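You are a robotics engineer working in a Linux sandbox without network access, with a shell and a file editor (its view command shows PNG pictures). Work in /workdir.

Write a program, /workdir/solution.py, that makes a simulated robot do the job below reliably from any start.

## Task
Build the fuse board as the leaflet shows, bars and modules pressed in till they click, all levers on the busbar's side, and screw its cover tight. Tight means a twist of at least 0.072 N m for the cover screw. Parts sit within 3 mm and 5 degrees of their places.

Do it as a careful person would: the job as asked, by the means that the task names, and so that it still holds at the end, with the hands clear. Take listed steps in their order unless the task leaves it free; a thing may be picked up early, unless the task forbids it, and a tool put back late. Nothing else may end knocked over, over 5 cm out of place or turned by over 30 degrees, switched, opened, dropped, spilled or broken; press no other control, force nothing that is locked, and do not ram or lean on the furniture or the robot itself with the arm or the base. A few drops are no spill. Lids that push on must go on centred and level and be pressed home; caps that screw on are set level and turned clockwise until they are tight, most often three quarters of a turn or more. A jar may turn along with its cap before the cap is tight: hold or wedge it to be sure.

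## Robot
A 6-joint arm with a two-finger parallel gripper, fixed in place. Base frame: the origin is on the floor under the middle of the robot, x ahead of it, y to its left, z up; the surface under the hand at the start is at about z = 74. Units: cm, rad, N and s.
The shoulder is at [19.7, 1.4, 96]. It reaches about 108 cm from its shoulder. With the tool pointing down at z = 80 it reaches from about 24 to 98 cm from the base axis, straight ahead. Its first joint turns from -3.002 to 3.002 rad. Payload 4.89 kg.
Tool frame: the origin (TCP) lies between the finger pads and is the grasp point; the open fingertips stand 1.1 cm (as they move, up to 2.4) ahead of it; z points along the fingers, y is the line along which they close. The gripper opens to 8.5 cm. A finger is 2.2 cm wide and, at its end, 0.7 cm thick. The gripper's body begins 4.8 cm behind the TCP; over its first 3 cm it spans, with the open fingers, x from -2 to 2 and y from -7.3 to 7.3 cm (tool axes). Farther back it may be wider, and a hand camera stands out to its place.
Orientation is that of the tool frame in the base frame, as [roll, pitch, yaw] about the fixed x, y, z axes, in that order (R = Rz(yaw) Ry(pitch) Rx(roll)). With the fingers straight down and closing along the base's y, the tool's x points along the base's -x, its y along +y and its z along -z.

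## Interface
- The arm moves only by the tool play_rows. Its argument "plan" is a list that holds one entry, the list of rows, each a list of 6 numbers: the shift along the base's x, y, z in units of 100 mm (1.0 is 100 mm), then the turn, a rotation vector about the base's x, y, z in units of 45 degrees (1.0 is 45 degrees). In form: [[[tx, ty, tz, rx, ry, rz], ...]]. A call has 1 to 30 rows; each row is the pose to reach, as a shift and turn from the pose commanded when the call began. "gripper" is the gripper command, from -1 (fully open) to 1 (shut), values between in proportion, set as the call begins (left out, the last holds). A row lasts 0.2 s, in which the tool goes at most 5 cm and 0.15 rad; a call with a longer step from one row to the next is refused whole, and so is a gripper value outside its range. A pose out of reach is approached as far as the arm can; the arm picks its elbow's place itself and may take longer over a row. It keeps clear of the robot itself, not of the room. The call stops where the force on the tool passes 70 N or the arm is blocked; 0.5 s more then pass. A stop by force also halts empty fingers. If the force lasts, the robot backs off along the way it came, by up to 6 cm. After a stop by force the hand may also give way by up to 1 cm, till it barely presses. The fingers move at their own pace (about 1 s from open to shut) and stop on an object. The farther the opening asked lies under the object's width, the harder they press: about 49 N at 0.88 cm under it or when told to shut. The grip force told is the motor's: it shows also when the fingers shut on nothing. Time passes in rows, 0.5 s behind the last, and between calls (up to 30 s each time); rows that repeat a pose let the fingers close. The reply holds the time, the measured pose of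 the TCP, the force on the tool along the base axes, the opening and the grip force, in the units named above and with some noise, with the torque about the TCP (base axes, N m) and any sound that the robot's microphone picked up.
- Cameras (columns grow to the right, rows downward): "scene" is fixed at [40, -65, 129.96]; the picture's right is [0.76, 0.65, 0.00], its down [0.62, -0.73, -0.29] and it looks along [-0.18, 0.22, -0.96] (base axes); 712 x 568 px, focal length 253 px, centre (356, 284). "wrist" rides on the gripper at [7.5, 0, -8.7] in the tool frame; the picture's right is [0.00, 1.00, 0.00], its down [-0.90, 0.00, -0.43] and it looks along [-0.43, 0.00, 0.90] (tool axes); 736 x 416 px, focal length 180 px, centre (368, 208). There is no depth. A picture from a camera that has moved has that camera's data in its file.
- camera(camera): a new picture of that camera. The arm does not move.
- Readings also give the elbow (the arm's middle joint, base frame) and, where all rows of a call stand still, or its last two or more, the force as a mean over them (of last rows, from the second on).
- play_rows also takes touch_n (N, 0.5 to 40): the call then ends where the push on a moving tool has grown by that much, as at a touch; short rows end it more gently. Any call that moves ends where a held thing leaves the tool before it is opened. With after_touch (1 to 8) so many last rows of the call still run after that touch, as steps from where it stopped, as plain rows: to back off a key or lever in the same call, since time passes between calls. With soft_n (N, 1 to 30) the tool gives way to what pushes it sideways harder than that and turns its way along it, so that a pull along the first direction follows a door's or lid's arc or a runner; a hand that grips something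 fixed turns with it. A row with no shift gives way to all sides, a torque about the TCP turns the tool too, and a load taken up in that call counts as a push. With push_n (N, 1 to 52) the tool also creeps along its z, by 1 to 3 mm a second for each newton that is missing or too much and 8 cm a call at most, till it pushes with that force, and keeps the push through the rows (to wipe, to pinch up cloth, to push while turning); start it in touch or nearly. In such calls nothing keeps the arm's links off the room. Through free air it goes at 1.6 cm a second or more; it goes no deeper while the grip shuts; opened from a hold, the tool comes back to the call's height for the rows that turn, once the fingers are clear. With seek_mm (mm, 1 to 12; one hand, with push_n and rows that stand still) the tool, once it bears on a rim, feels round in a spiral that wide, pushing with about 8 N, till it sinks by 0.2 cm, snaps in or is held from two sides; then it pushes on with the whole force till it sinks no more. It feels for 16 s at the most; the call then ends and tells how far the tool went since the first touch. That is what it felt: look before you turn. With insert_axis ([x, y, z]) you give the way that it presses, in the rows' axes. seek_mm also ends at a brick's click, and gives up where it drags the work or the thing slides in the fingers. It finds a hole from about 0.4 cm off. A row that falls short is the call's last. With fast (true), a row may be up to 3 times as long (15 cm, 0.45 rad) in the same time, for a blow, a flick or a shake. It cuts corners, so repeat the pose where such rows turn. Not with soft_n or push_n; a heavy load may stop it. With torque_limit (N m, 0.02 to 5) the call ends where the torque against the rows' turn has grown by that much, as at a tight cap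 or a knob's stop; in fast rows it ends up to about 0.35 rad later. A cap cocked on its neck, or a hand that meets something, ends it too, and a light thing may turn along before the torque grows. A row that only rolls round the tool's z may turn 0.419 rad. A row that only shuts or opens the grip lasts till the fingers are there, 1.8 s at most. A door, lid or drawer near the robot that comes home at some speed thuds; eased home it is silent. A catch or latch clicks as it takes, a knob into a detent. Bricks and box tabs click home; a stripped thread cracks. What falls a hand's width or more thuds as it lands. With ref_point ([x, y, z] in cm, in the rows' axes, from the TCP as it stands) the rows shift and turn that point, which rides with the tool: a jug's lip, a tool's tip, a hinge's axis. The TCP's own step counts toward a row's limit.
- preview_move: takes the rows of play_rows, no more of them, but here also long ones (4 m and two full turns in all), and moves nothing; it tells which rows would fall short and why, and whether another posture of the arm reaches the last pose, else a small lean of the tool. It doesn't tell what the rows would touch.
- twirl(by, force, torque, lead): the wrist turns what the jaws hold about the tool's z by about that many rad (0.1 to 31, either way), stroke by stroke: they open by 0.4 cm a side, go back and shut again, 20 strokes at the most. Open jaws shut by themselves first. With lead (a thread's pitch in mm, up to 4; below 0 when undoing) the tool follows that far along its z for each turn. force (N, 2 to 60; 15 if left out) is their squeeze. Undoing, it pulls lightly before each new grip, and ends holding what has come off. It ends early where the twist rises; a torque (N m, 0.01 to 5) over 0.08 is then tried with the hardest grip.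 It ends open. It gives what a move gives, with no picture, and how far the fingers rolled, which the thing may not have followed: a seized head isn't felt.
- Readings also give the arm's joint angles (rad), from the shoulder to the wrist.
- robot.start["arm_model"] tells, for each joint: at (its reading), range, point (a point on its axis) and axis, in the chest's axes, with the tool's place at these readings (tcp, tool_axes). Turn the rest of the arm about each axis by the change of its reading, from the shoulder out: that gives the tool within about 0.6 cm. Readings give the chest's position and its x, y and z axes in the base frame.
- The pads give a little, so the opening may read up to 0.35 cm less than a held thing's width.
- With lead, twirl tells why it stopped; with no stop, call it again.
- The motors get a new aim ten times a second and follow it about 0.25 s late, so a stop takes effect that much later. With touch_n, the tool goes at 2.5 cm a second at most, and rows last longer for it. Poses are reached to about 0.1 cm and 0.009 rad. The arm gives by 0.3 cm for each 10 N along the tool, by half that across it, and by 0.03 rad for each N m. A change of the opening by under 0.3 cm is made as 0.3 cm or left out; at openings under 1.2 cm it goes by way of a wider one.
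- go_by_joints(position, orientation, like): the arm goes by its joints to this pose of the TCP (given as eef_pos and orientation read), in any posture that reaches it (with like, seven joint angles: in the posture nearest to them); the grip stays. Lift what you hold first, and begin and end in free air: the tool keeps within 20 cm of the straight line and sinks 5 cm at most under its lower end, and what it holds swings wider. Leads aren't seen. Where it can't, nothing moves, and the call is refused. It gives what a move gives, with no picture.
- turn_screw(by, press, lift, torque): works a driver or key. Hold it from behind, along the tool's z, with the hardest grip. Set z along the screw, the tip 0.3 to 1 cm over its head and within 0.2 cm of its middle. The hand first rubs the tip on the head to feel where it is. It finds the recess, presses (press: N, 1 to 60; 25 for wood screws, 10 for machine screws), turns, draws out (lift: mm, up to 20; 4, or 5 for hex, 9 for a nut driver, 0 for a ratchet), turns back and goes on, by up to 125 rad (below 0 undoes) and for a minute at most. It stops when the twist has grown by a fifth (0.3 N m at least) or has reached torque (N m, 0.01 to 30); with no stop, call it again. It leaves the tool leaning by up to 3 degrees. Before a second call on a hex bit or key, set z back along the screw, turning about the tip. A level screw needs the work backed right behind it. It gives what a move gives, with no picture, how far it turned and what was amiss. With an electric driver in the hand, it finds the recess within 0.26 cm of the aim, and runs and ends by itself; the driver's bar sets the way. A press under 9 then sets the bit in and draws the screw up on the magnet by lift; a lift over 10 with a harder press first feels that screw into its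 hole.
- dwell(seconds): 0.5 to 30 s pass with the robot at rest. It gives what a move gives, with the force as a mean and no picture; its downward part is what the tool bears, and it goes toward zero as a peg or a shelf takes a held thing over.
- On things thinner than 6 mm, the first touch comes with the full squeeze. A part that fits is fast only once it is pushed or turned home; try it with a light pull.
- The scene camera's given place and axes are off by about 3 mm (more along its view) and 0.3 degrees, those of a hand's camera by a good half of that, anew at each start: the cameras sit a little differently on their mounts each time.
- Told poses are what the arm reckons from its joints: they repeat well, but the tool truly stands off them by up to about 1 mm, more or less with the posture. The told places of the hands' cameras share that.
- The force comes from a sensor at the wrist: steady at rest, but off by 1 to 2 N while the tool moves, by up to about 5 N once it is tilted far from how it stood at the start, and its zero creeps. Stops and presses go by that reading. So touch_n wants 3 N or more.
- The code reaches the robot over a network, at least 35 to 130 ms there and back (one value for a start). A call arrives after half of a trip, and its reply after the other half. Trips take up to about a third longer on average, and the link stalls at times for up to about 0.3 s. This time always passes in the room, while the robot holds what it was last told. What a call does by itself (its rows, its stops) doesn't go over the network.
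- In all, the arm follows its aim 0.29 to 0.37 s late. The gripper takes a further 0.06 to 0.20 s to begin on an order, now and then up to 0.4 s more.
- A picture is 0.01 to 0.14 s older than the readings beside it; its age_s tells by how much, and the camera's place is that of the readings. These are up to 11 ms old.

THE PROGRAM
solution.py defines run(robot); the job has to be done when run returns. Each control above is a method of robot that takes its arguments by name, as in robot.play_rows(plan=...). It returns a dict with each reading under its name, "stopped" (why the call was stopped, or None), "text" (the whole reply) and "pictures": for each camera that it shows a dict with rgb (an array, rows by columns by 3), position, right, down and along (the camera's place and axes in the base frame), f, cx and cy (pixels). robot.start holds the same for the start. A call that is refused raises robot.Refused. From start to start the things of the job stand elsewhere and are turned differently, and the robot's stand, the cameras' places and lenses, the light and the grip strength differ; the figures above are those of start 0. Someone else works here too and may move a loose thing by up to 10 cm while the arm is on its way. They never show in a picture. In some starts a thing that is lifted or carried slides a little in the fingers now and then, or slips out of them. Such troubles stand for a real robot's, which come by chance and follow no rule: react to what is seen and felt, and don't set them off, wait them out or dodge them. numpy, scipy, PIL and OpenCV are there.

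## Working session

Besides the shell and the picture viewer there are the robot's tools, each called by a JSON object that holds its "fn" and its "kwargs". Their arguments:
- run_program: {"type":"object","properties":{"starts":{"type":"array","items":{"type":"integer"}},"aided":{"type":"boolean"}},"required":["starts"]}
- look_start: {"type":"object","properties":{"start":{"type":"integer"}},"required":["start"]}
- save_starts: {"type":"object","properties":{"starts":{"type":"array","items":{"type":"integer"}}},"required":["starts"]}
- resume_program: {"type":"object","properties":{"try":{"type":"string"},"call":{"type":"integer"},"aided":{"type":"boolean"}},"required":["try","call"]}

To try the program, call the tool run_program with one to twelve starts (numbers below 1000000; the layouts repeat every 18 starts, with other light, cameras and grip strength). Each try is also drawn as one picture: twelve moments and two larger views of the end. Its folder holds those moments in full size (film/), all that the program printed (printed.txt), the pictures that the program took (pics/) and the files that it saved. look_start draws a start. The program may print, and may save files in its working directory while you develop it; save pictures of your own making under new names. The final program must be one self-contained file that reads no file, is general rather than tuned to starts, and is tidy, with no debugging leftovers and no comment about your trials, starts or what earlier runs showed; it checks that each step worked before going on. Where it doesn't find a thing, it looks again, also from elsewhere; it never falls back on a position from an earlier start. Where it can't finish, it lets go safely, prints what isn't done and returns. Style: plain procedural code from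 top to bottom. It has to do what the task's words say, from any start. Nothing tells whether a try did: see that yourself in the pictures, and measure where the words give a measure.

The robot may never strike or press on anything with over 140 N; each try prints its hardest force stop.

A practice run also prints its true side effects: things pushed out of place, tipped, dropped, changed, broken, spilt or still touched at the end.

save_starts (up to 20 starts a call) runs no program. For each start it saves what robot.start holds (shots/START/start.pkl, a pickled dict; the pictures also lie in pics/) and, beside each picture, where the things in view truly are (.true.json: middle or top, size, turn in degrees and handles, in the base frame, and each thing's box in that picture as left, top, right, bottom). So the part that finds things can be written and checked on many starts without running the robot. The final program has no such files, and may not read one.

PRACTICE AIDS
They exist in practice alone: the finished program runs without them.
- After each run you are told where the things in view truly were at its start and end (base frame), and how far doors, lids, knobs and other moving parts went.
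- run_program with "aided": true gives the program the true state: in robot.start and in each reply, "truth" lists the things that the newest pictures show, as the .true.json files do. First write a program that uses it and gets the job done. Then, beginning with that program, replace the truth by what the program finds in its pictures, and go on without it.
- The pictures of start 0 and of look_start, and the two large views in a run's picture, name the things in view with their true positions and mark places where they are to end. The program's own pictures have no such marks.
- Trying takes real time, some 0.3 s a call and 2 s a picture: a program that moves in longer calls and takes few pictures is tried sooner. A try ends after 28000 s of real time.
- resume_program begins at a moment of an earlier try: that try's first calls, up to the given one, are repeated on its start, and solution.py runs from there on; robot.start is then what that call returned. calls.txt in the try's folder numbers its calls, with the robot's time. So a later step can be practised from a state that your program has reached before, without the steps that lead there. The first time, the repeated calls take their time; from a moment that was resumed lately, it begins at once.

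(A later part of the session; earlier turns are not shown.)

```bash
cd /workdir; ls; wc -l src/*
```

```text
anys.py
bench_any.py
build.sh
cases.txt
crop.py
dev.py
drops.py
e1.py
e2.py
e3.py
e4.py
e5.py
ed.py
exp
f1.py
f2.py
f2m.py
f3.py
f4.py
fitdev.py
found042.pkl
lf.py
lg
log.txt
lr
lt
meas.py
mkres.py
pics
runs
screwmaps.pkl
screwmaps2.pkl
screws.pkl
screwviews.pkl
shots
slips.py
solution.py
src
st1.py
st2.py
st3.py
start0
starts.txt
sumlog.py
t1.py
t10.py
t11.py
t12.py
t13.py
t14.py
t15.py
t16.py
t17.py
t18.py
t19.py
t2.py
t20.py
t21.py
t22.py
t23.py
t24.py
t25.py
t26.py
t27.py
t28.py
t29.py
t3.py
t30.py
t31.py
t32.py
t33.py
t34.py
t35.py
t36.py
t37.py
t38.py
t39.py
t4.py
t40.py
t41.py
t42.py
t43.py
t44.py
t45.py
t46.py
t5.py
t50.py
t51.py
t52.py
t53.py
t54.py
t55.py
t56.py
t57.py
t58.py
t59.py
t6.py
t60.py
t61.py
t62.py
t63.py
t64.py
t65.py
t66.py
t67.py
t68.py
t69.py
t7.py
t70.py
t71.py
t72.py
t73.py
t74.py
t75.py
t76.py
t77.py
t78.py
t79.py
t8.py
t80.py
t81.py
t82.py
t83.sh
t84.py
t85.py
t86.py
t87.py
t88.py
t89.py
t9.py
v
view.py
   144 src/a_head.py
   191 src/b_arm.py
   113 src/c_parts.py
   318 src/d_vision.py
   259 src/e_world.py
   288 src/ee_stray.py
   241 src/f_plan.py
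   210 src/g_moves.py
   179 src/h_fit.py
   148 src/i_screw.py
    48 src/z_run.py
  2139 total
```

```bash
cd /workdir; cat src/f_plan.py
```

```text
# ---------------------------------------------------------------- choosing grasps and places

TRANSFER_COST = 3.0
DRIVER_LEAN = 31


def add_grasp(kind, T, width, cost, final, lean, grope=False):
    """Lists a tool pose in the thing's frame as a grasp, with the rests in which it keeps the hand off the bench."""
    opening = min(width + 1.6, FULL_OPENING)
    if gap(moved(T, hand(opening)), kind.bulk) < 0.05:
        return
    rests = [-(rest @ T)[2, 2] > np.cos(np.radians(lean + 0.5))
             and all(lowest(moved(rest @ T, hand(w)[:2])) > 0 and lowest(moved(rest @ T, hand(w)[2:])) > 0.25 for w in (width, opening))
             and lowest(moved(rest @ T, hand(width)[2:7])) > 0.8 for rest in kind.rests]
    if any(rests):
        kind.grasps.append(Record(pose=T, width=width, cost=cost, final=final, rests=rests, grope=grope))


def add_grasps(kind, axis, width, centre, angles=range(0, 360, 15), floor=None, cost=0.0, final=False, lean=66):
    """Grasps that close along one of the thing's axes on the centre, coming from the angles given about that axis.
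    The fingertips stop short of the bench in each rest, and of the floor, a height on the thing."""
    for angle in angles:
        back = spin(axis, angle)[:3, 1 if axis == 2 else 2]
        limits = [(rest[2, :3], 0.15 - rest[2, 3]) for rest in kind.rests if rest[2, :3] @ back > 0.3] + [(UP, floor)] * bool(floor)
        for y in (AXES[axis], -AXES[axis]):
            x, tip = np.cross(back, y), centre - 0.9 * back
            for up, level in limits:
                tip = tip + up * max(0, level + PAD * abs(x @ up) - tip @ up)
            T = pose(np.column_stack([x, y, -back]), tip + back * fingertip(width))
            add_grasp(kind, T, width, cost + final * abs(angle) / 15, final, lean)


def list_grasps():
    """All the ways in which each kind of thing may be held. The final ones are those that can fit it."""
    for kind in (MAIN_SWITCH, LEAKAGE_SWITCH, ORANGE_BREAKER, BLUE_BREAKER, GREEN_BREAKER, BLANK):
        width = 2 * kind.bulk[0, 3]
        for aside in (0,) if width > 2 else (-0.5, 0.5) if kind is BLANK else (-0.5,):
            add_grasps(kind, 1, 4.44, (aside, 0, 5.9), [0], 5.0, final=True)
        add_grasps(kind, 1, 4.44, (0, 0, 4.0 if kind is BLANK else 5.6), floor=None if kind is BLANK else 4.85)
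        add_grasps(kind, 0, width, (0, 0, 4.5))
        for end in (-3.5, 3.5) * (kind is not BLANK):
            add_grasps(kind, 2, 4.68, (0, end + np.sign(end) * 0.3, 2.34), cost=1.0)
    add_grasps(BLANK, 2, 6.47, (0, 0, 3.715), cost=1.0)
    for kind in (EARTH_BAR, NEUTRAL_BAR):
        add_grasps(kind, 1, 0.9, (0, 0, 2.45), [0], 1.55, final=True)
        add_grasps(kind, 0, 8.0, (0, 0, 0.9), cost=0.5)
        add_grasps(kind, 1, 1.2, (0, 0, 0.9))
        for along in (-2.5, 0, 2.5):
            add_grasps(kind, 2, 2.4, (along, 0, 1.2), cost=0.2 * abs(along))
    add_grasps(BUSBAR, 1, 1.2, (0, 0, 1.6), [0], 0.75, final=True, lean=90)
    for along in (-4.5, 0.9, 4.5):
        add_grasps(BUSBAR, 1, 1.2, (along, 0, 0.9), cost=0.2 * abs(along))
        add_grasps(BUSBAR, 2, 2.6, (along, 0, 1.3), cost=0.2 * abs(along))
    add_grasps(ENTRY, 1, 1.38, (0, 0, 2.5), [0], 1.6, final=True)
    add_grasps(ENTRY, 1, 1.38, (0, 0, 1.9))
    add_grasps(ENTRY, 0, 4.6, (0, 0, 1.7))
    add_grasps(COVER, 1, 6.62, (0, 0, 2.0), range(-45, 46, 15), 1.3, final=True)
    add_grasps(DRIVER, 1, 3.26, (0, 0, 15.0), range(-135, -44, 15))
    add_grasps(DRIVER, 1, 3.26, (0, 0, 16.7), [-DRIVER_LEAN], final=True)
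    lying = SCREW.rests[0]
    for lean, turn in [(61, 180), (64, 180)] + [(lean, turn) for lean in (0, 30, -30, 45) for turn in (0, 180)]:
        corner = shift(lying[0, 3] + 0.05 * (lean > 50), 0, 0.04) @ spin(2, turn) @ spin(1, -lean) @ spin(0, 180)
        T = inverse(lying) @ corner @ shift(PAD * np.sign(lean), 0, -fingertip(0.8))
        add_grasp(SCREW, T, 0.8, abs(lean - 64) / 4 * (lean > 50), lean > 50, 66, grope=True)


def spots_for(thing, shun):
    """The roomiest free places on the bench, away from a point to shun if there is one, and a cost for each. A screw is best seen on clean wood."""
    low, size = arm.base[:2] + MAP_CORNER, MAP_SIZE
    x, y = np.meshgrid(np.arange(size[0]) + low[0], np.arange(size[1]) + low[1])
    room = distance_transform_edt(footprints(corners_of(obstacles(thing)), low, size, 1.0) == 0)
    inside, radius = distance_transform_edt(footprints([world.outline], low, size, 1.0)), np.hypot(x - arm.base[0], y - arm.base[1])
    cost = 0.15 * np.maximum(12 - room, 0) + 0.15 * np.maximum(12 - inside, 0) + 0.03 * abs(radius - 66)
    cost += (thing.kind is SCREW) * np.minimum(30 * cv2.blur(world.smears, (5, 5)), 2)
    cost[(room < 2.5) | (inside < 5) | (radius > 90)] = np.inf
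    if shun is not None:
        cost[np.hypot(x - shun[0], y - shun[1]) < 18] = np.inf
    spots = []
    while len(spots) < 24 and np.isfinite(cost.min()):
        best = np.unravel_index(cost.argmin(), cost.shape)
        spots.append((shift(x[best], y[best], world.bench), cost[best]))
        cost[np.hypot(x - x[best], y - y[best]) < 5.5] = np.inf
    return spots


def rest_of(thing):
    return int(np.argmax([rest[2, :3] @ thing.pose[2, :3] for rest in thing.kind.rests]))


def room_for_hand(T, width, others):
    """The clearance of the hand and arm at T, and the opening that the fingers have room for."""
    links = np.vstack([arm_outline(T), arm_outline(above(T, hand(width), world.bench + world.headroom))])
    room = min(gap(moved(T, hand(width)), others), gap(links, others) - 1, lowest(links) - world.bench - 1)
    for opening in np.minimum(width + np.array([1.6, 0.9, 0.6 if width < 1 else 0.9]), FULL_OPENING):
        opened = gap(moved(T, hand(opening)), others)
        if opened > 0.5:
            break
    return min(room, opened), opening


def room_for_thing(kind, T, others):
    boxes = moved(T, kind.bulk)
    return min(gap(boxes, others), *[cv2.pointPolygonTest(world.outline, tuple(p), True) - 1 for p in boxes[:, :2]])


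def plan(thing, goals=(), fitting=False, shun=None, without=None):
    """The first transfer of the cheapest way to bring a thing to one of the goals, setting it down and taking it anew as needed.
    Without goals, any free place away from the point to shun will do. Gives None if there is no way."""
    kind, others = thing.kind, obstacles(thing, without)
    usable, final = np.array([g.rests for g in kind.grasps]).T, np.array([g.final for g in kind.grasps])
    rows = [(thing.pose, usable[rest_of(thing)], 0.0)] + [(T, final if fitting else usable[0], 0.0) for T in goals]
    rows += [(spot @ spin(2, yaw) @ rest, usable[k], price) for spot, price in spots_for(thing, shun)
             for k, rest in enumerate(kind.rests) for yaw in range(0, 360, 15) if goals or k == rest_of(thing)]
    places, allowed, prices = map(np.array, zip(*rows))
    tools = places[:, None] @ np.array([g.pose for g in kind.grasps])
    lifted = tools.copy()
    lifted[..., 2, 3] += np.maximum(world.bench + world.headroom + 1 - places[:, 2:3, 3], 4)
    cost = strain(tools) + prices[:, None] / 2 + [g.cost for g in kind.grasps] + world.whim * world.dice.random(allowed.shape)
    cost[~(allowed & reachable(tools) & reachable(lifted))] = np.inf
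    ends, openings = np.arange(1, 1 + len(goals) if goals else len(places)), {}
    while True:
        to_go = np.full(len(places), np.inf)
        to_go[ends] = 0
        for _ in range(4):
            holding = (cost + to_go[:, None]).min(0)
            to_go = np.minimum(to_go, (cost + holding).min(1) + TRANSFER_COST)
        if np.isinf(to_go[0]):
            return None
        path, place = [], 0
        while to_go[place] > 0:
            grasp = (cost[place] + holding).argmin()
            path += [(place, grasp), (place := (cost[:, grasp] + to_go).argmin(), grasp)]
        unchecked = [pair for pair in path if pair not in openings]
        if not unchecked:
            return Record(grasp=kind.grasps[path[0][1]], opening=openings[path[0]], place=places[path[1][0]],
                                   release=openings[path[1]], last=len(path) == 2)
        for place, grasp in unchecked:
            room, openings[place, grasp] = room_for_hand(tools[place, grasp], kind.grasps[grasp].width, others)
            if fitting and place in ends:
                cost[place, grasp] += np.inf if room < 0.1 else 0
            else:
                cost[place, grasp] += np.inf if room < 0.3 else 1.2 * max(0, 1.5 - room)
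            if place > len(goals) and room_for_thing(kind, places[place], others) < 1.5:
                cost[place] = np.inf


def pinches(thing):
    """The tool poses whose pads would meet two opposite faces of a thing as it lies, each with a cost and the thing's width there."""
    boxes, middle, grain = moved(thing.pose, thing.kind.bulk), middle_of(thing), 0.2
    line_up, found = np.arange(-thing.kind.radius - 2, thing.kind.radius + 3.6, grain), []
    for y in thing.pose[:3, :3].T[abs(thing.pose[2, :3]) < 0.8]:
        for angle in range(-60, 61, 15):
            back = rotation_matrix(y * np.radians(angle)) @ unit(UP - y[2] * y)
            plane = middle + line_up[:, None, None] * np.cross(back, y) + line_up[:, None] * back
            faces = [40 - first_hit((plane + 40 * way).reshape(-1, 3), np.tile(-way, (plane.size // 3, 1)), boxes)[0] for way in (y, -y)]
            faces = sliding_window_view(np.reshape(faces, (2, *plane.shape[:2])), (11, 18), (1, 2))[:, ::2, ::2]
            reach = faces.max((3, 4))
            area = (faces > reach[..., None, None] - 0.1).all(0).sum((2, 3)) * grain ** 2
            for i, j in np.argwhere((area > 0.2) & (reach.sum(0) < 8.1)):
                width, tip = reach[:, i, j].sum(), plane[2 * i + 5, 2 * j] - grain / 2 * back + y * (reach[0, i, j] - reach[1, i, j]) / 2
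                cost = 1 / area[i, j] + 0.25 * np.linalg.norm((tip + back - middle)[:2])
                found += [(cost, width, pose(np.column_stack([np.cross(back, way), way, -back]), tip + fingertip(width) * back)) for way in (y, -y)]
    return found


def way_in(T):
    """The steepest direction in the plane of the pads."""
    return unit(UP - T[2, 1] * T[:3, 1])


def room_to_pinch(thing, T, width, others):
    """The clearance of the hand on its way in to a pinch, and the opening that suits it best."""
    body, rooms = moved(thing.pose, thing.kind.bulk), []
    for spare in np.minimum((1.8, 1.1, 0.7, 0.45), FULL_OPENING - width):
        room = min(spare / 2, lowest(moved(T, hand(width))) - world.bench + 0.2, gap(moved(T, hand(width)), others, 1.0))
        for far in (0, 1.5, 3):
            outline = moved(shift(*far * way_in(T)) @ T, hand(width + spare))
            room = min(room, gap(outline, others, 1.0), gap(outline, body, 1.0) + 0.1) if room > -0.1 else room
        rooms.append((room, width + spare))
    return max(rooms)


def ways_to_lay(thing, T, opening):
    """The rests in which a thing held by the tool pose T can be laid on the bench; if there is none, the way it lies now."""
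    kind, outline = thing.kind, moved(inverse(thing.pose) @ T, hand(opening))
    rests = [rest for rest in kind.rests if (rest @ inverse(thing.pose) @ T)[2, 2] < -0.4
             and lowest(moved(rest, outline[:2])) > -0.3 and lowest(moved(rest, outline[2:])) > 0.2]
    as_it_is = pose(thing.pose[:3, :3]) @ pose(place=-kind.middle)
    return rests or [raised(as_it_is, -lowest(moved(as_it_is, np.vstack([kind.bulk, outline]))))], bool(rests)


def place_to_lay(thing, T, opening):
    """A free place on the bench for a thing held by the tool pose T; None if there is none."""
    grasp, others = inverse(thing.pose) @ T, obstacles(thing)
    choices = [(price, spot @ spin(2, yaw) @ rest) for rest in ways_to_lay(thing, T, opening)[0]
               for spot, price in spots_for(thing, None) for yaw in range(0, 360, 30)]
    for _, place in sorted(choices, key=lambda c: c[0] + strain(c[1] @ grasp)):
        if reachable(place @ grasp) and reachable(raised(place @ grasp, world.headroom + 1)):
            if room_for_thing(thing.kind, place, others) > 2 and room_for_hand(place @ grasp, opening, others)[0] > 0.5:
                return place
    return None


def reachable_from_above(T):
    return reachable(T) and reachable(raised(T, max(4, world.bench + world.headroom + 3 - T[2, 3])))


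def best_pinch(thing, others):
    """The best way to take a thing as it lies, with its cost, which is infinite if there is no way."""
    best = Record(cost=np.inf)
    choices = [(cost + strain(T) + world.whim * world.dice.random(), round(width, 2), T) for cost, width, T in pinches(thing)]
    for cost, width, T in sorted(choices, key=lambda c: c[0]):
        if cost < best.cost and gap(moved(T, pads(width + 0.4)), others, 0.1) > -0.05 and reachable_from_above(T):
            cost += 2.0 * (not ways_to_lay(thing, T, width)[1])
            if cost < best.cost and gap(arm_outline(T), others) > 1:
                room, opening = room_to_pinch(thing, T, width, others)
                cost += 8 * max(0, 0.5 - room)
                if room > -0.05 and cost < best.cost:
                    best = Record(cost=cost, tool=T, width=width, opening=opening)
    return best


def plan_nudge(thing):
    """A tool pose that sets the fingertips on a thing, the shift that drags it to where it is best taken, and the cost of taking it there."""
    body, others, choices = moved(thing.pose, thing.kind.bulk), obstacles(thing), [Record(cost=np.inf)]
    top = middle_of(thing) + 20 * UP
    top -= min(first_hit(top, -UP[None], body)[0][0], 20) * UP
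    tools = [pose(place=top) @ spin(2, side) @ spin(1, lean) @ tool_down(fingertip(NEARLY_SHUT) * UP, turn)
             for lean in (0, 20, 40) for side in range(0, 360 if lean else 1, 45) for turn in range(0, 360, 15)]
    tools = sorted(filter(reachable_from_above, tools), key=strain)
    for side in range(0, 360, 45):
        steps = [shift(*far * spin(2, heading(world.case.pose[:3, 0]) + side)[:2, 0]) for far in (0, 1, 2, 3, 4)]
        steps = list(takewhile(lambda S: gap(moved(raised(S, 0.15), body), others) > min(0, gap(body, others)) - 0.1, steps))
        for T in tools if len(steps) > 1 else []:
            if all(gap(np.vstack([moved(S @ T, hand(NEARLY_SHUT)), arm_outline(S @ T)]), others) > 0.1 for S in steps):
                after = Record(kind=thing.kind, pose=steps[-1] @ thing.pose)
                choices.append(Record(cost=min(best_pinch(after, others).cost, 30 - len(steps) + 4 * world.dice.random()), tool=T, way=steps[-1]))
                break
    return min(choices, key=lambda choice: choice.cost)
```

```bash
cd /workdir; cat src/g_moves.py; cat lg; cat exp/trace.py
```

```text
# ---------------------------------------------------------------- picking up and setting down

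def hold(thing, grip):
    """Notes what the hand holds, if anything, and its pose in the tool frame."""
    arm.held, arm.grip, arm.slipped = thing, grip, False
    arm.load = moved(grip, thing.kind.bulk) if thing else NO_BOXES


def height_over(T):
    return arm.at[2, 3] - T[2, 3]


def squeeze(kind, width):
    """Closes the fingers on a thing as hard as carrying it needs; long things need the most. Returns whether they met anything."""
    step = 0.9 if kind.radius > 7 else 0.4
    for opening in np.arange(width - step, -step, -step):
        set_opening(opening, 3)
        if arm.reply["grip_force"] > 15:
            break
    return arm.opening > 0.2


def pick(thing, grasp, opening):
    """Takes a thing off the bench, after a last look at it."""
    arm.heard = ""
    set_opening(FULL_OPENING)
    travel(hover(thing.pose @ grasp.pose))
    if not refit(thing, look()):
        raise Trouble(f"the {thing.kind.name} is no longer where it was seen")
    T = thing.pose @ grasp.pose
    set_opening(opening)
    settle(raised(T, height_over(T)))
    if not feel(raised(T, 1.8)):
        settle(raised(T, 1.8))
        if not feel(raised(T, 0.4 * grasp.grope), 4, 0.2) and grasp.grope and feel(raised(T, -0.4), 3, 0.05):
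            glide(raised(arm.aim, 0.06))
    if abs(height_over(T)) > 0.35:
        raise Trouble(f"the fingers did not get down beside the {thing.kind.name}")
    x, _, z = np.zeros(3) if grasp.grope else apply(inverse(arm.at), T[:3, 3])
    if not squeeze(thing.kind, grasp.width) or not -0.45 < arm.opening - grasp.width < 0.3:
        set_opening(opening, 2)
        raise Trouble(f"the fingers missed the {thing.kind.name}")
    hold(thing, shift(x, 0, z) @ inverse(grasp.pose))
    if thing.kind is DRIVER and world.home is None:
        world.home = thing.pose
    arm.width, arm.back = arm.opening, Record(place=thing.pose, release=opening, grip=arm.grip)
    glide(raised(arm.aim, 2), 0.5)
    check_hold()


def still_held():
    return arm.held is not None and not arm.slipped and arm.opening > 0.8 * arm.width - 0.2 and arm.reply["grip_force"] > 2


def check_hold():
    if not still_held():
        raise Trouble(f"the {arm.held.kind.name} slipped out of the fingers")


def check_grip(view):
    """Corrects the pose of the held thing in the fingers. A slide is taken for true only if it suits the view much better."""
    check_hold()
    kind, twists = arm.held.kind, np.kron(np.eye(2), arm.at[:3, :3].T)
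    if kind in (SCREW, DRIVER):
        return
    T, share = fit(kind, arm.at @ arm.grip, [view], freedom=twists[:2])
    slid, better = fit(kind, align(kind, T, [view], NO_BOXES, 1.0, twists[::2]), [view], freedom=twists[[0, 1, 2, 4]])
    if max(share, better - 0.1) > 0.4:
        hold(arm.held, inverse(arm.at) @ (slid if better > share + 0.2 else T))


def let_go(opening):
    """Takes the load off the fingers, opens them and lifts the hand clear."""
    arm.held.pose = arm.at @ arm.grip
    hold(None, None)
    play([arm.aim] * 2)
    set_opening(opening, 3)
    glide(raised(arm.aim, 2), 0.5)
    glide(hover(arm.aim))


def put(place, opening, anyway=False):
    """Sets the held thing down on the bench."""
    thing = arm.held
    travel(hover(place @ inverse(arm.grip)))
    check_grip(look())
    T = place @ inverse(arm.grip)
    settle(raised(T, height_over(T)))
    touched = feel(raised(T, 0.8)) or feel(raised(T, -0.6), 3, 0.08)
    check_hold()
    if "out of reach" in arm.reply["text"] or not (anyway or touched and height_over(T) < 0.8):
        raise Trouble(f"the {thing.kind.name} did not come down on the bench")
    glide(raised(arm.aim, 0.05))
    let_go(opening)
    thing.pose = shift(*(thing.pose - place)[:2, 3]) @ place


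def set_back():
    """Puts the held thing down where it was taken from."""
    glide(hover(arm.aim), 1.0)
    if arm.held.kind is DRIVER and degrees_between(arm.grip, arm.back.grip) > 5:
        locate(world.case)
        swivel(DRIVER_LEAN)
    put(arm.back.place, arm.back.release, anyway=True)


def pinch(thing, grasp):
    """Grips a thing where it lies, and notes a free place to set it down."""
    T, place = grasp.tool, place_to_lay(thing, grasp.tool, grasp.opening)
    if place is None:
        raise Trouble(f"there is no free place for the {thing.kind.name}")
    start = shift(*3 * way_in(T)) @ T
    set_opening(grasp.opening)
    travel(hover(start))
    settle(raised(start, height_over(start)))
    if not feel(start):
        settle(start)
        if feel(shift(*-(0.8 if thing.kind is SCREW else 0.2) * way_in(T)) @ T, 3, 0.1):
            glide(raised(arm.aim, 0.06))
    if height_over(T) > 0.7:
        raise Trouble(f"the fingers did not get down beside the {thing.kind.name}")
    if not squeeze(thing.kind, grasp.width):
        set_opening(grasp.opening, 2)
        raise Trouble(f"the fingers missed the {thing.kind.name}")
    hold(thing, inverse(arm.at) @ thing.pose)
    arm.width, arm.back = arm.opening, Record(place=place, release=grasp.opening, grip=arm.grip)


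def nudge(thing, drag):
    """Drags a thing a little way with the fingertips, out of a spot where it is hard to take."""
    if np.isinf(drag.cost):
        raise Trouble(f"there is no way to take the {thing.kind.name}")
    set_opening(NEARLY_SHUT)
    travel(raised(drag.tool, 3))
    if feel(raised(drag.tool, -1), 3, 0.1):
        feel(drag.way @ arm.aim, 10, 0.2)
    glide(raised(arm.aim, 2), 0.5)
    glide(hover(arm.aim))
    thing.pose = raised(drag.way @ thing.pose, 0.15)


def rescue(thing):
    """Brings a thing that the usual grasps can't take to a free place, or at least to a better one."""
    grasp = best_pinch(thing, obstacles(thing))
    doubt = grasp.cost + 30 * (world.whim * world.dice.random() > 0.6)
    if doubt > 8 and (drag := plan_nudge(thing)).cost + 3 <= doubt:
        nudge(thing, drag)
        return
    pinch(thing, grasp)
    glide(raised(arm.aim, 0.2))
    if feel(raised(arm.aim, 3), 10 if thing.kind is COVER else 7, 0.2):
        glide(thing.pose @ inverse(arm.grip), 0.3)
        let_go(grasp.opening)
        raise Trouble(f"the {thing.kind.name} is stuck")
    set_back()


def recover():
    """Gets the hand empty and clear after a trouble, and looks for what has slipped out of it."""
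    for _ in range(3):
        try:
            if still_held():
                set_back()
        except Trouble as trouble:
            print(f"Trouble: {trouble}.")
    lost = arm.held
    if still_held():
        feel(raised(arm.at, -30))
    if lost:
        let_go(arm.width + 1.0)
    glide(hover(arm.aim), 1.0)
    if lost:
        find_again(lost)
    find_the_gone()


def make_room(thing, goals, fitting):
    """Moves a loose part that alone keeps a thing from being taken. Returns whether there was one."""
    place = middle_of(thing)
    parts = [t for t in world.things if t is not thing and t.kind.grasps and t.kind is not DRIVER and not astray(t)]
    for part in sorted(parts, key=lambda t: np.linalg.norm(middle_of(t) - place))[:6]:
        if plan(thing, goals, fitting, without=part):
            locate(part)
            transfer = plan(part, shun=place)
            if transfer:
                pick(part, transfer.grasp, transfer.opening)
                put(transfer.place, transfer.release)
                locate(part)
                return True
    return False


def fetch(thing, goals, fitting):
    """Takes a thing up with a grasp that brings it to one of the goals, turning it over on the way as needed."""
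    for _ in range(9):
        locate(thing)
        mark_gone([world.view], middle_of(thing))
        find_the_gone()
        transfer = not astray(thing) and plan(thing, goals, fitting)
        if not transfer:
            if astray(thing) or not make_room(thing, goals, fitting):
                rescue(thing)
            continue
        pick(thing, transfer.grasp, transfer.opening)
        if transfer.last:
            return transfer
        put(transfer.place, transfer.release)
    raise Trouble(f"the {thing.kind.name} could not be turned the right way")
#!/bin/bash
# lg RUN FROM TO [width]
sed 's/  */ /g' runs/$1*/log.txt | awk -v a=${2:-0} -v b=${3:-99999} '$1>=a && $1<=b' | grep -v "^ *[0-9]* find \| neighbours \|put done" | awk '/ tap /{n++; if(n>6) next} !/ tap /{n=0} {print}' | cut -c1-${4:-160}


import pickle, time, traceback, sys
LOG = Record(share=0, shares=[], n=0, truth=None, calls=0, file=open('log.txt','w'), t0=time.time(), depth=0)
def log(*a): print(f"{LOG.calls:4d} {'  '*LOG.depth}", *a, file=LOG.file, flush=True)
def fmt(T): return f"{T[:3,3].round(2)} yaw {heading(T[:3,0]):.1f} up {T[2,:3].round(2)}"
def state(name):
    pickle.dump(dict(things=[(t.kind.name,t.pose,getattr(t,'score',1)) for t in world.things],outline=getattr(world,'outline',None),mount=world.mount['wrist'],tints=world.tints,bench=world.bench,
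        base=arm.base,more=dict(home=world.home),calls=LOG.calls,blocks=world.case.kind.blocks if hasattr(world,'case') else None),open(name,'wb'))
def look(camera="wrist"):
    r = arm.robot.camera(camera=camera); p = r["pictures"][camera]; LOG.n += 1; LOG.calls += 1; LOG.truth = r.get('truth')
    d = {k: v for k, v in p.items() if k != 'rgb'}
    d.update(png=cv2.imencode('.png', p['rgb'])[1], cam=camera, at=arm.at, opening=arm.opening, load=arm.load, mount=world.mount['wrist'], truth=r.get('truth'),
             tints=world.tints, things=[(t.kind.name, t.pose) for t in world.things], held=arm.held and (arm.held.kind.name, arm.grip))
    pickle.dump(d, open(f'view_{LOG.n:03d}.pkl', 'wb'))
    world.view = view_of(camera, p); world.view.n = LOG.n
    return world.view
def err(kind,T):
    if not LOG.truth: return ''
    c=apply(T,kind.middle if kind.name!='case' else CASE.middle); m=[q for q in LOG.truth if kind.name in q['name'] and (kind.name!='cover' or 'screw' not in q['name'])]
    if not m: return ''
    q=min(m,key=lambda q:np.linalg.norm(c-q['centre'])); return f"err {(c-q['centre']).round(2)} tyaw {q.get('yaw')} tilt {q.get('tilt')}"
_note=note
def note(reply):
    LOG.calls+=1; _note(reply)
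    extra=[l for l in reply['text'].split('\n') if l.startswith('heard')]
    if getattr(LOG,'verbose',0) or extra or (reply.get('stopped') and 'as was asked' not in reply['stopped']) or 'out of reach' in reply['text']: log('   .',arm.at[:3,3].round(2),'F',arm.force,'w',arm.opening,reply.get('stopped'),extra)
def traced(name,show):
    f=globals()[name]
    def g(*a,**k):
        LOG.depth+=1
        try: r=f(*a,**k)
        except Trouble as e: LOG.depth-=1; log(name,'TROUBLE',e); raise
        LOG.depth-=1; s=show(r,*a,**k)
        if s: log(name,s)
        return r
    globals()[name]=g
_find=find
def find(kind,*a):
    r=_find(kind,*a); log('find',kind.name,[(round(float(s),2),T[:2,3].round(1).tolist()) for s,T in r]); return r
_fit=fit
def fit(*a,**k):
    r=_fit(*a,**k); LOG.share=round(float(r[1]),2); LOG.shares=getattr(LOG,'shares',[])[-30:]+[LOG.share]; return r
traced('confirm',lambda r,t,T,*a: f"{t.kind.name} {r} view {LOG.n} {fmt(t.pose)} {err(t.kind,t.pose)}")
_refit=refit
def refit(t,v,*a):
    T=t.pose; r=_refit(t,v,*a); log('refit',t.kind.name,r,LOG.share,'view',LOG.n,'moved',(t.pose-T)[:2,3].round(2),round(degrees_between(t.pose,T),1),err(t.kind,t.pose)); return r
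_check_grip=check_grip
def check_grip(v):
    g=arm.grip; _check_grip(v); log('grip',LOG.shares[-2:],'view',LOG.n,'changed',(apply(arm.grip,arm.held.kind.middle)-apply(g,arm.held.kind.middle)).round(2),round(degrees_between(arm.grip,g),1),err(arm.held.kind,arm.at@arm.grip))
_mark_gone=mark_gone
def mark_gone(v,p):
    LOG.shares=[]; _mark_gone(v,p); log('neighbours',LOG.shares[:14],[t.kind.name for t in world.gone] or '')
def tfmt(r): return r and f"last {r.last} w {r.grasp.width} back {(-r.grasp.pose[:3,2]).round(2)} open {r.opening:.1f}/{r.release:.1f} to {fmt(r.place)} q {joints_for(r.place@r.grasp.pose).round(1)}"
traced('plan',lambda r,t,*a,**k: f"{t.kind.name} {tfmt(r)}")
traced('pick',lambda r,t,g,o: f"{t.kind.name} w {arm.opening} grip {arm.reply['grip_force']}")
traced('put',lambda r,*a,**k: "done")
_feel=feel
def feel(T,*a):
    r=_feel(T,*a)
    if r and sys._getframe(1).f_code.co_name!='tap': log('  touch',round(height_over(T),2),'over aim; z',round(arm.at[2,3]-world.bench,2),'F',arm.force)
    return r
traced('seat',lambda r,s,T: f"{s.kind.name} h {height_over(T):.2f} off {(world.case.pose[:3,:2].T@(arm.at-T)[:3,3]).round(2)}")
traced('press',lambda r,*a: f"{clicked()} z {arm.at[2,3]-world.bench:.2f}")
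traced('tap',lambda r,T,*a: f"{r:.2f} at {apply(inverse(world.case.pose),apply(arm.at@arm.grip,(0,0,0))).round(2)} F {arm.force}")
traced('recover',lambda r: "done")
def after(r,*a):
    state(f'state_{LOG.calls-1:04d}.pkl'); return f"DONE {a[0].kind.name if a and hasattr(a[0],'kind') else ''} t {arm.reply['t']:.0f} real {time.time()-LOG.t0:.0f} cpu {time.process_time():.0f} mem {__import__('resource').getrusage(0).ru_maxrss//1000}"
traced('install',after); traced('set_screw',after); traced('survey',after)

def gfmt(): b=arm.grip[:3,2]; return f"tip {arm.grip[:3,3].round(2)} lean {np.degrees(np.arctan2(-b[0],-b[2])):.1f} len {driver_length():.2f} w {arm.opening} view {LOG.n}"
traced('see_tip',lambda r,*a: gfmt()); traced('stand_on_cover',lambda r: gfmt()); traced('swivel',lambda r,*a: gfmt())
traced('drive',lambda r,*a: 'done'); traced('tighten',lambda r,*a: after(r)); traced('put_back',lambda r,*a: after(r)); traced('head_height',lambda r,*a: f"{r:.2f}")
_note2=note
def note(reply):
    tq=getattr(arm,'reply',reply)['torque'][2]; _note2(reply)
    if 'turned' in reply and arm.held: log(f"screw turned {reply['turned']} twist {reply['torque'][2]-tq:.2f} tip",apply(inverse(world.case.pose)@arm.at,arm.grip[:3,3]).round(2),reply['stopped'],f"real {time.time()-LOG.t0:.0f}")
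_persist=persist
def persist(job,*d):
    n=[0]
    def job2(*d):
        n[0]+=1
        if time.time()-LOG.t0>8000 or getattr(LOG,'lost',0)>=2: raise SystemError('gave up (debug)')
        try: return job(*d)
        except Trouble as e: LOG.lost=getattr(LOG,'lost',0)+('was not found' in str(e)); raise
    return _persist(job2,*d)

def cfmt(t): return f"{apply(inverse(world.case.pose),middle_of(t)).round(1)} tilt {np.degrees(np.arccos(np.clip(t.pose[2,2],-1,1))):.0f}"
_clues_in=clues_in
def clues_in(v,o,b=None):
    c=_clues_in(v,o,b); c.ids=(getattr(v,'n',None),b and b.n,b and b.case); return c
_any_pose=any_pose
def any_pose(kind,guess,clues,low,high,others):
    T,s=_any_pose(kind,guess,clues,low,high,others); LOG.any=getattr(LOG,'any',0)+1
    pickle.dump(dict(kind=kind.name,guess=guess,ids=[c.ids for c in clues],low=low,high=high,others=others,T=T,score=s,case=world.case.pose),open(f'any_{LOG.any}.pkl','wb')); state(f'astate_{LOG.any}.pkl')
    log('any',LOG.any,kind.name,'case' if clues[0].ids[1] else 'bench',len(clues),f'score {s:.2f}',cfmt(Record(kind=kind,pose=T)),err(kind,T)); return T,s
_refit_case=refit_case
def refit_case(views):
    T=world.case.pose; r=_refit_case(views); log('album',len(views),r,LOG.shares[-2:],'view',LOG.n,'moved',(world.case.pose-T)[:2,3].round(2),round(degrees_between(world.case.pose,T),1),err(world.case.kind,world.case.pose)); return r
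traced('find_again',lambda r,t: f"{t.kind.name} {r} astray {astray(t)} {cfmt(t)}")
traced('pinch',lambda r,t,g: f"{t.kind.name} cost {g.cost:.1f} open {g.opening:.1f} lean {np.degrees(np.arccos(-g.tool[2,2])):.0f} h {height_over(g.tool):.2f} w {arm.opening}")
traced('nudge',lambda r,t,d: f"{t.kind.name} cost {d.cost:.1f} by {(world.case.pose[:3,:2].T@d.way[:3,3]).round(1)}")
traced('rescue',lambda r,t: f"{t.kind.name} done astray {astray(t)}"); traced('press_in',lambda r,*a:'done'); traced('seek_everywhere',lambda r,t: f"{t.kind.name} {r}")
```

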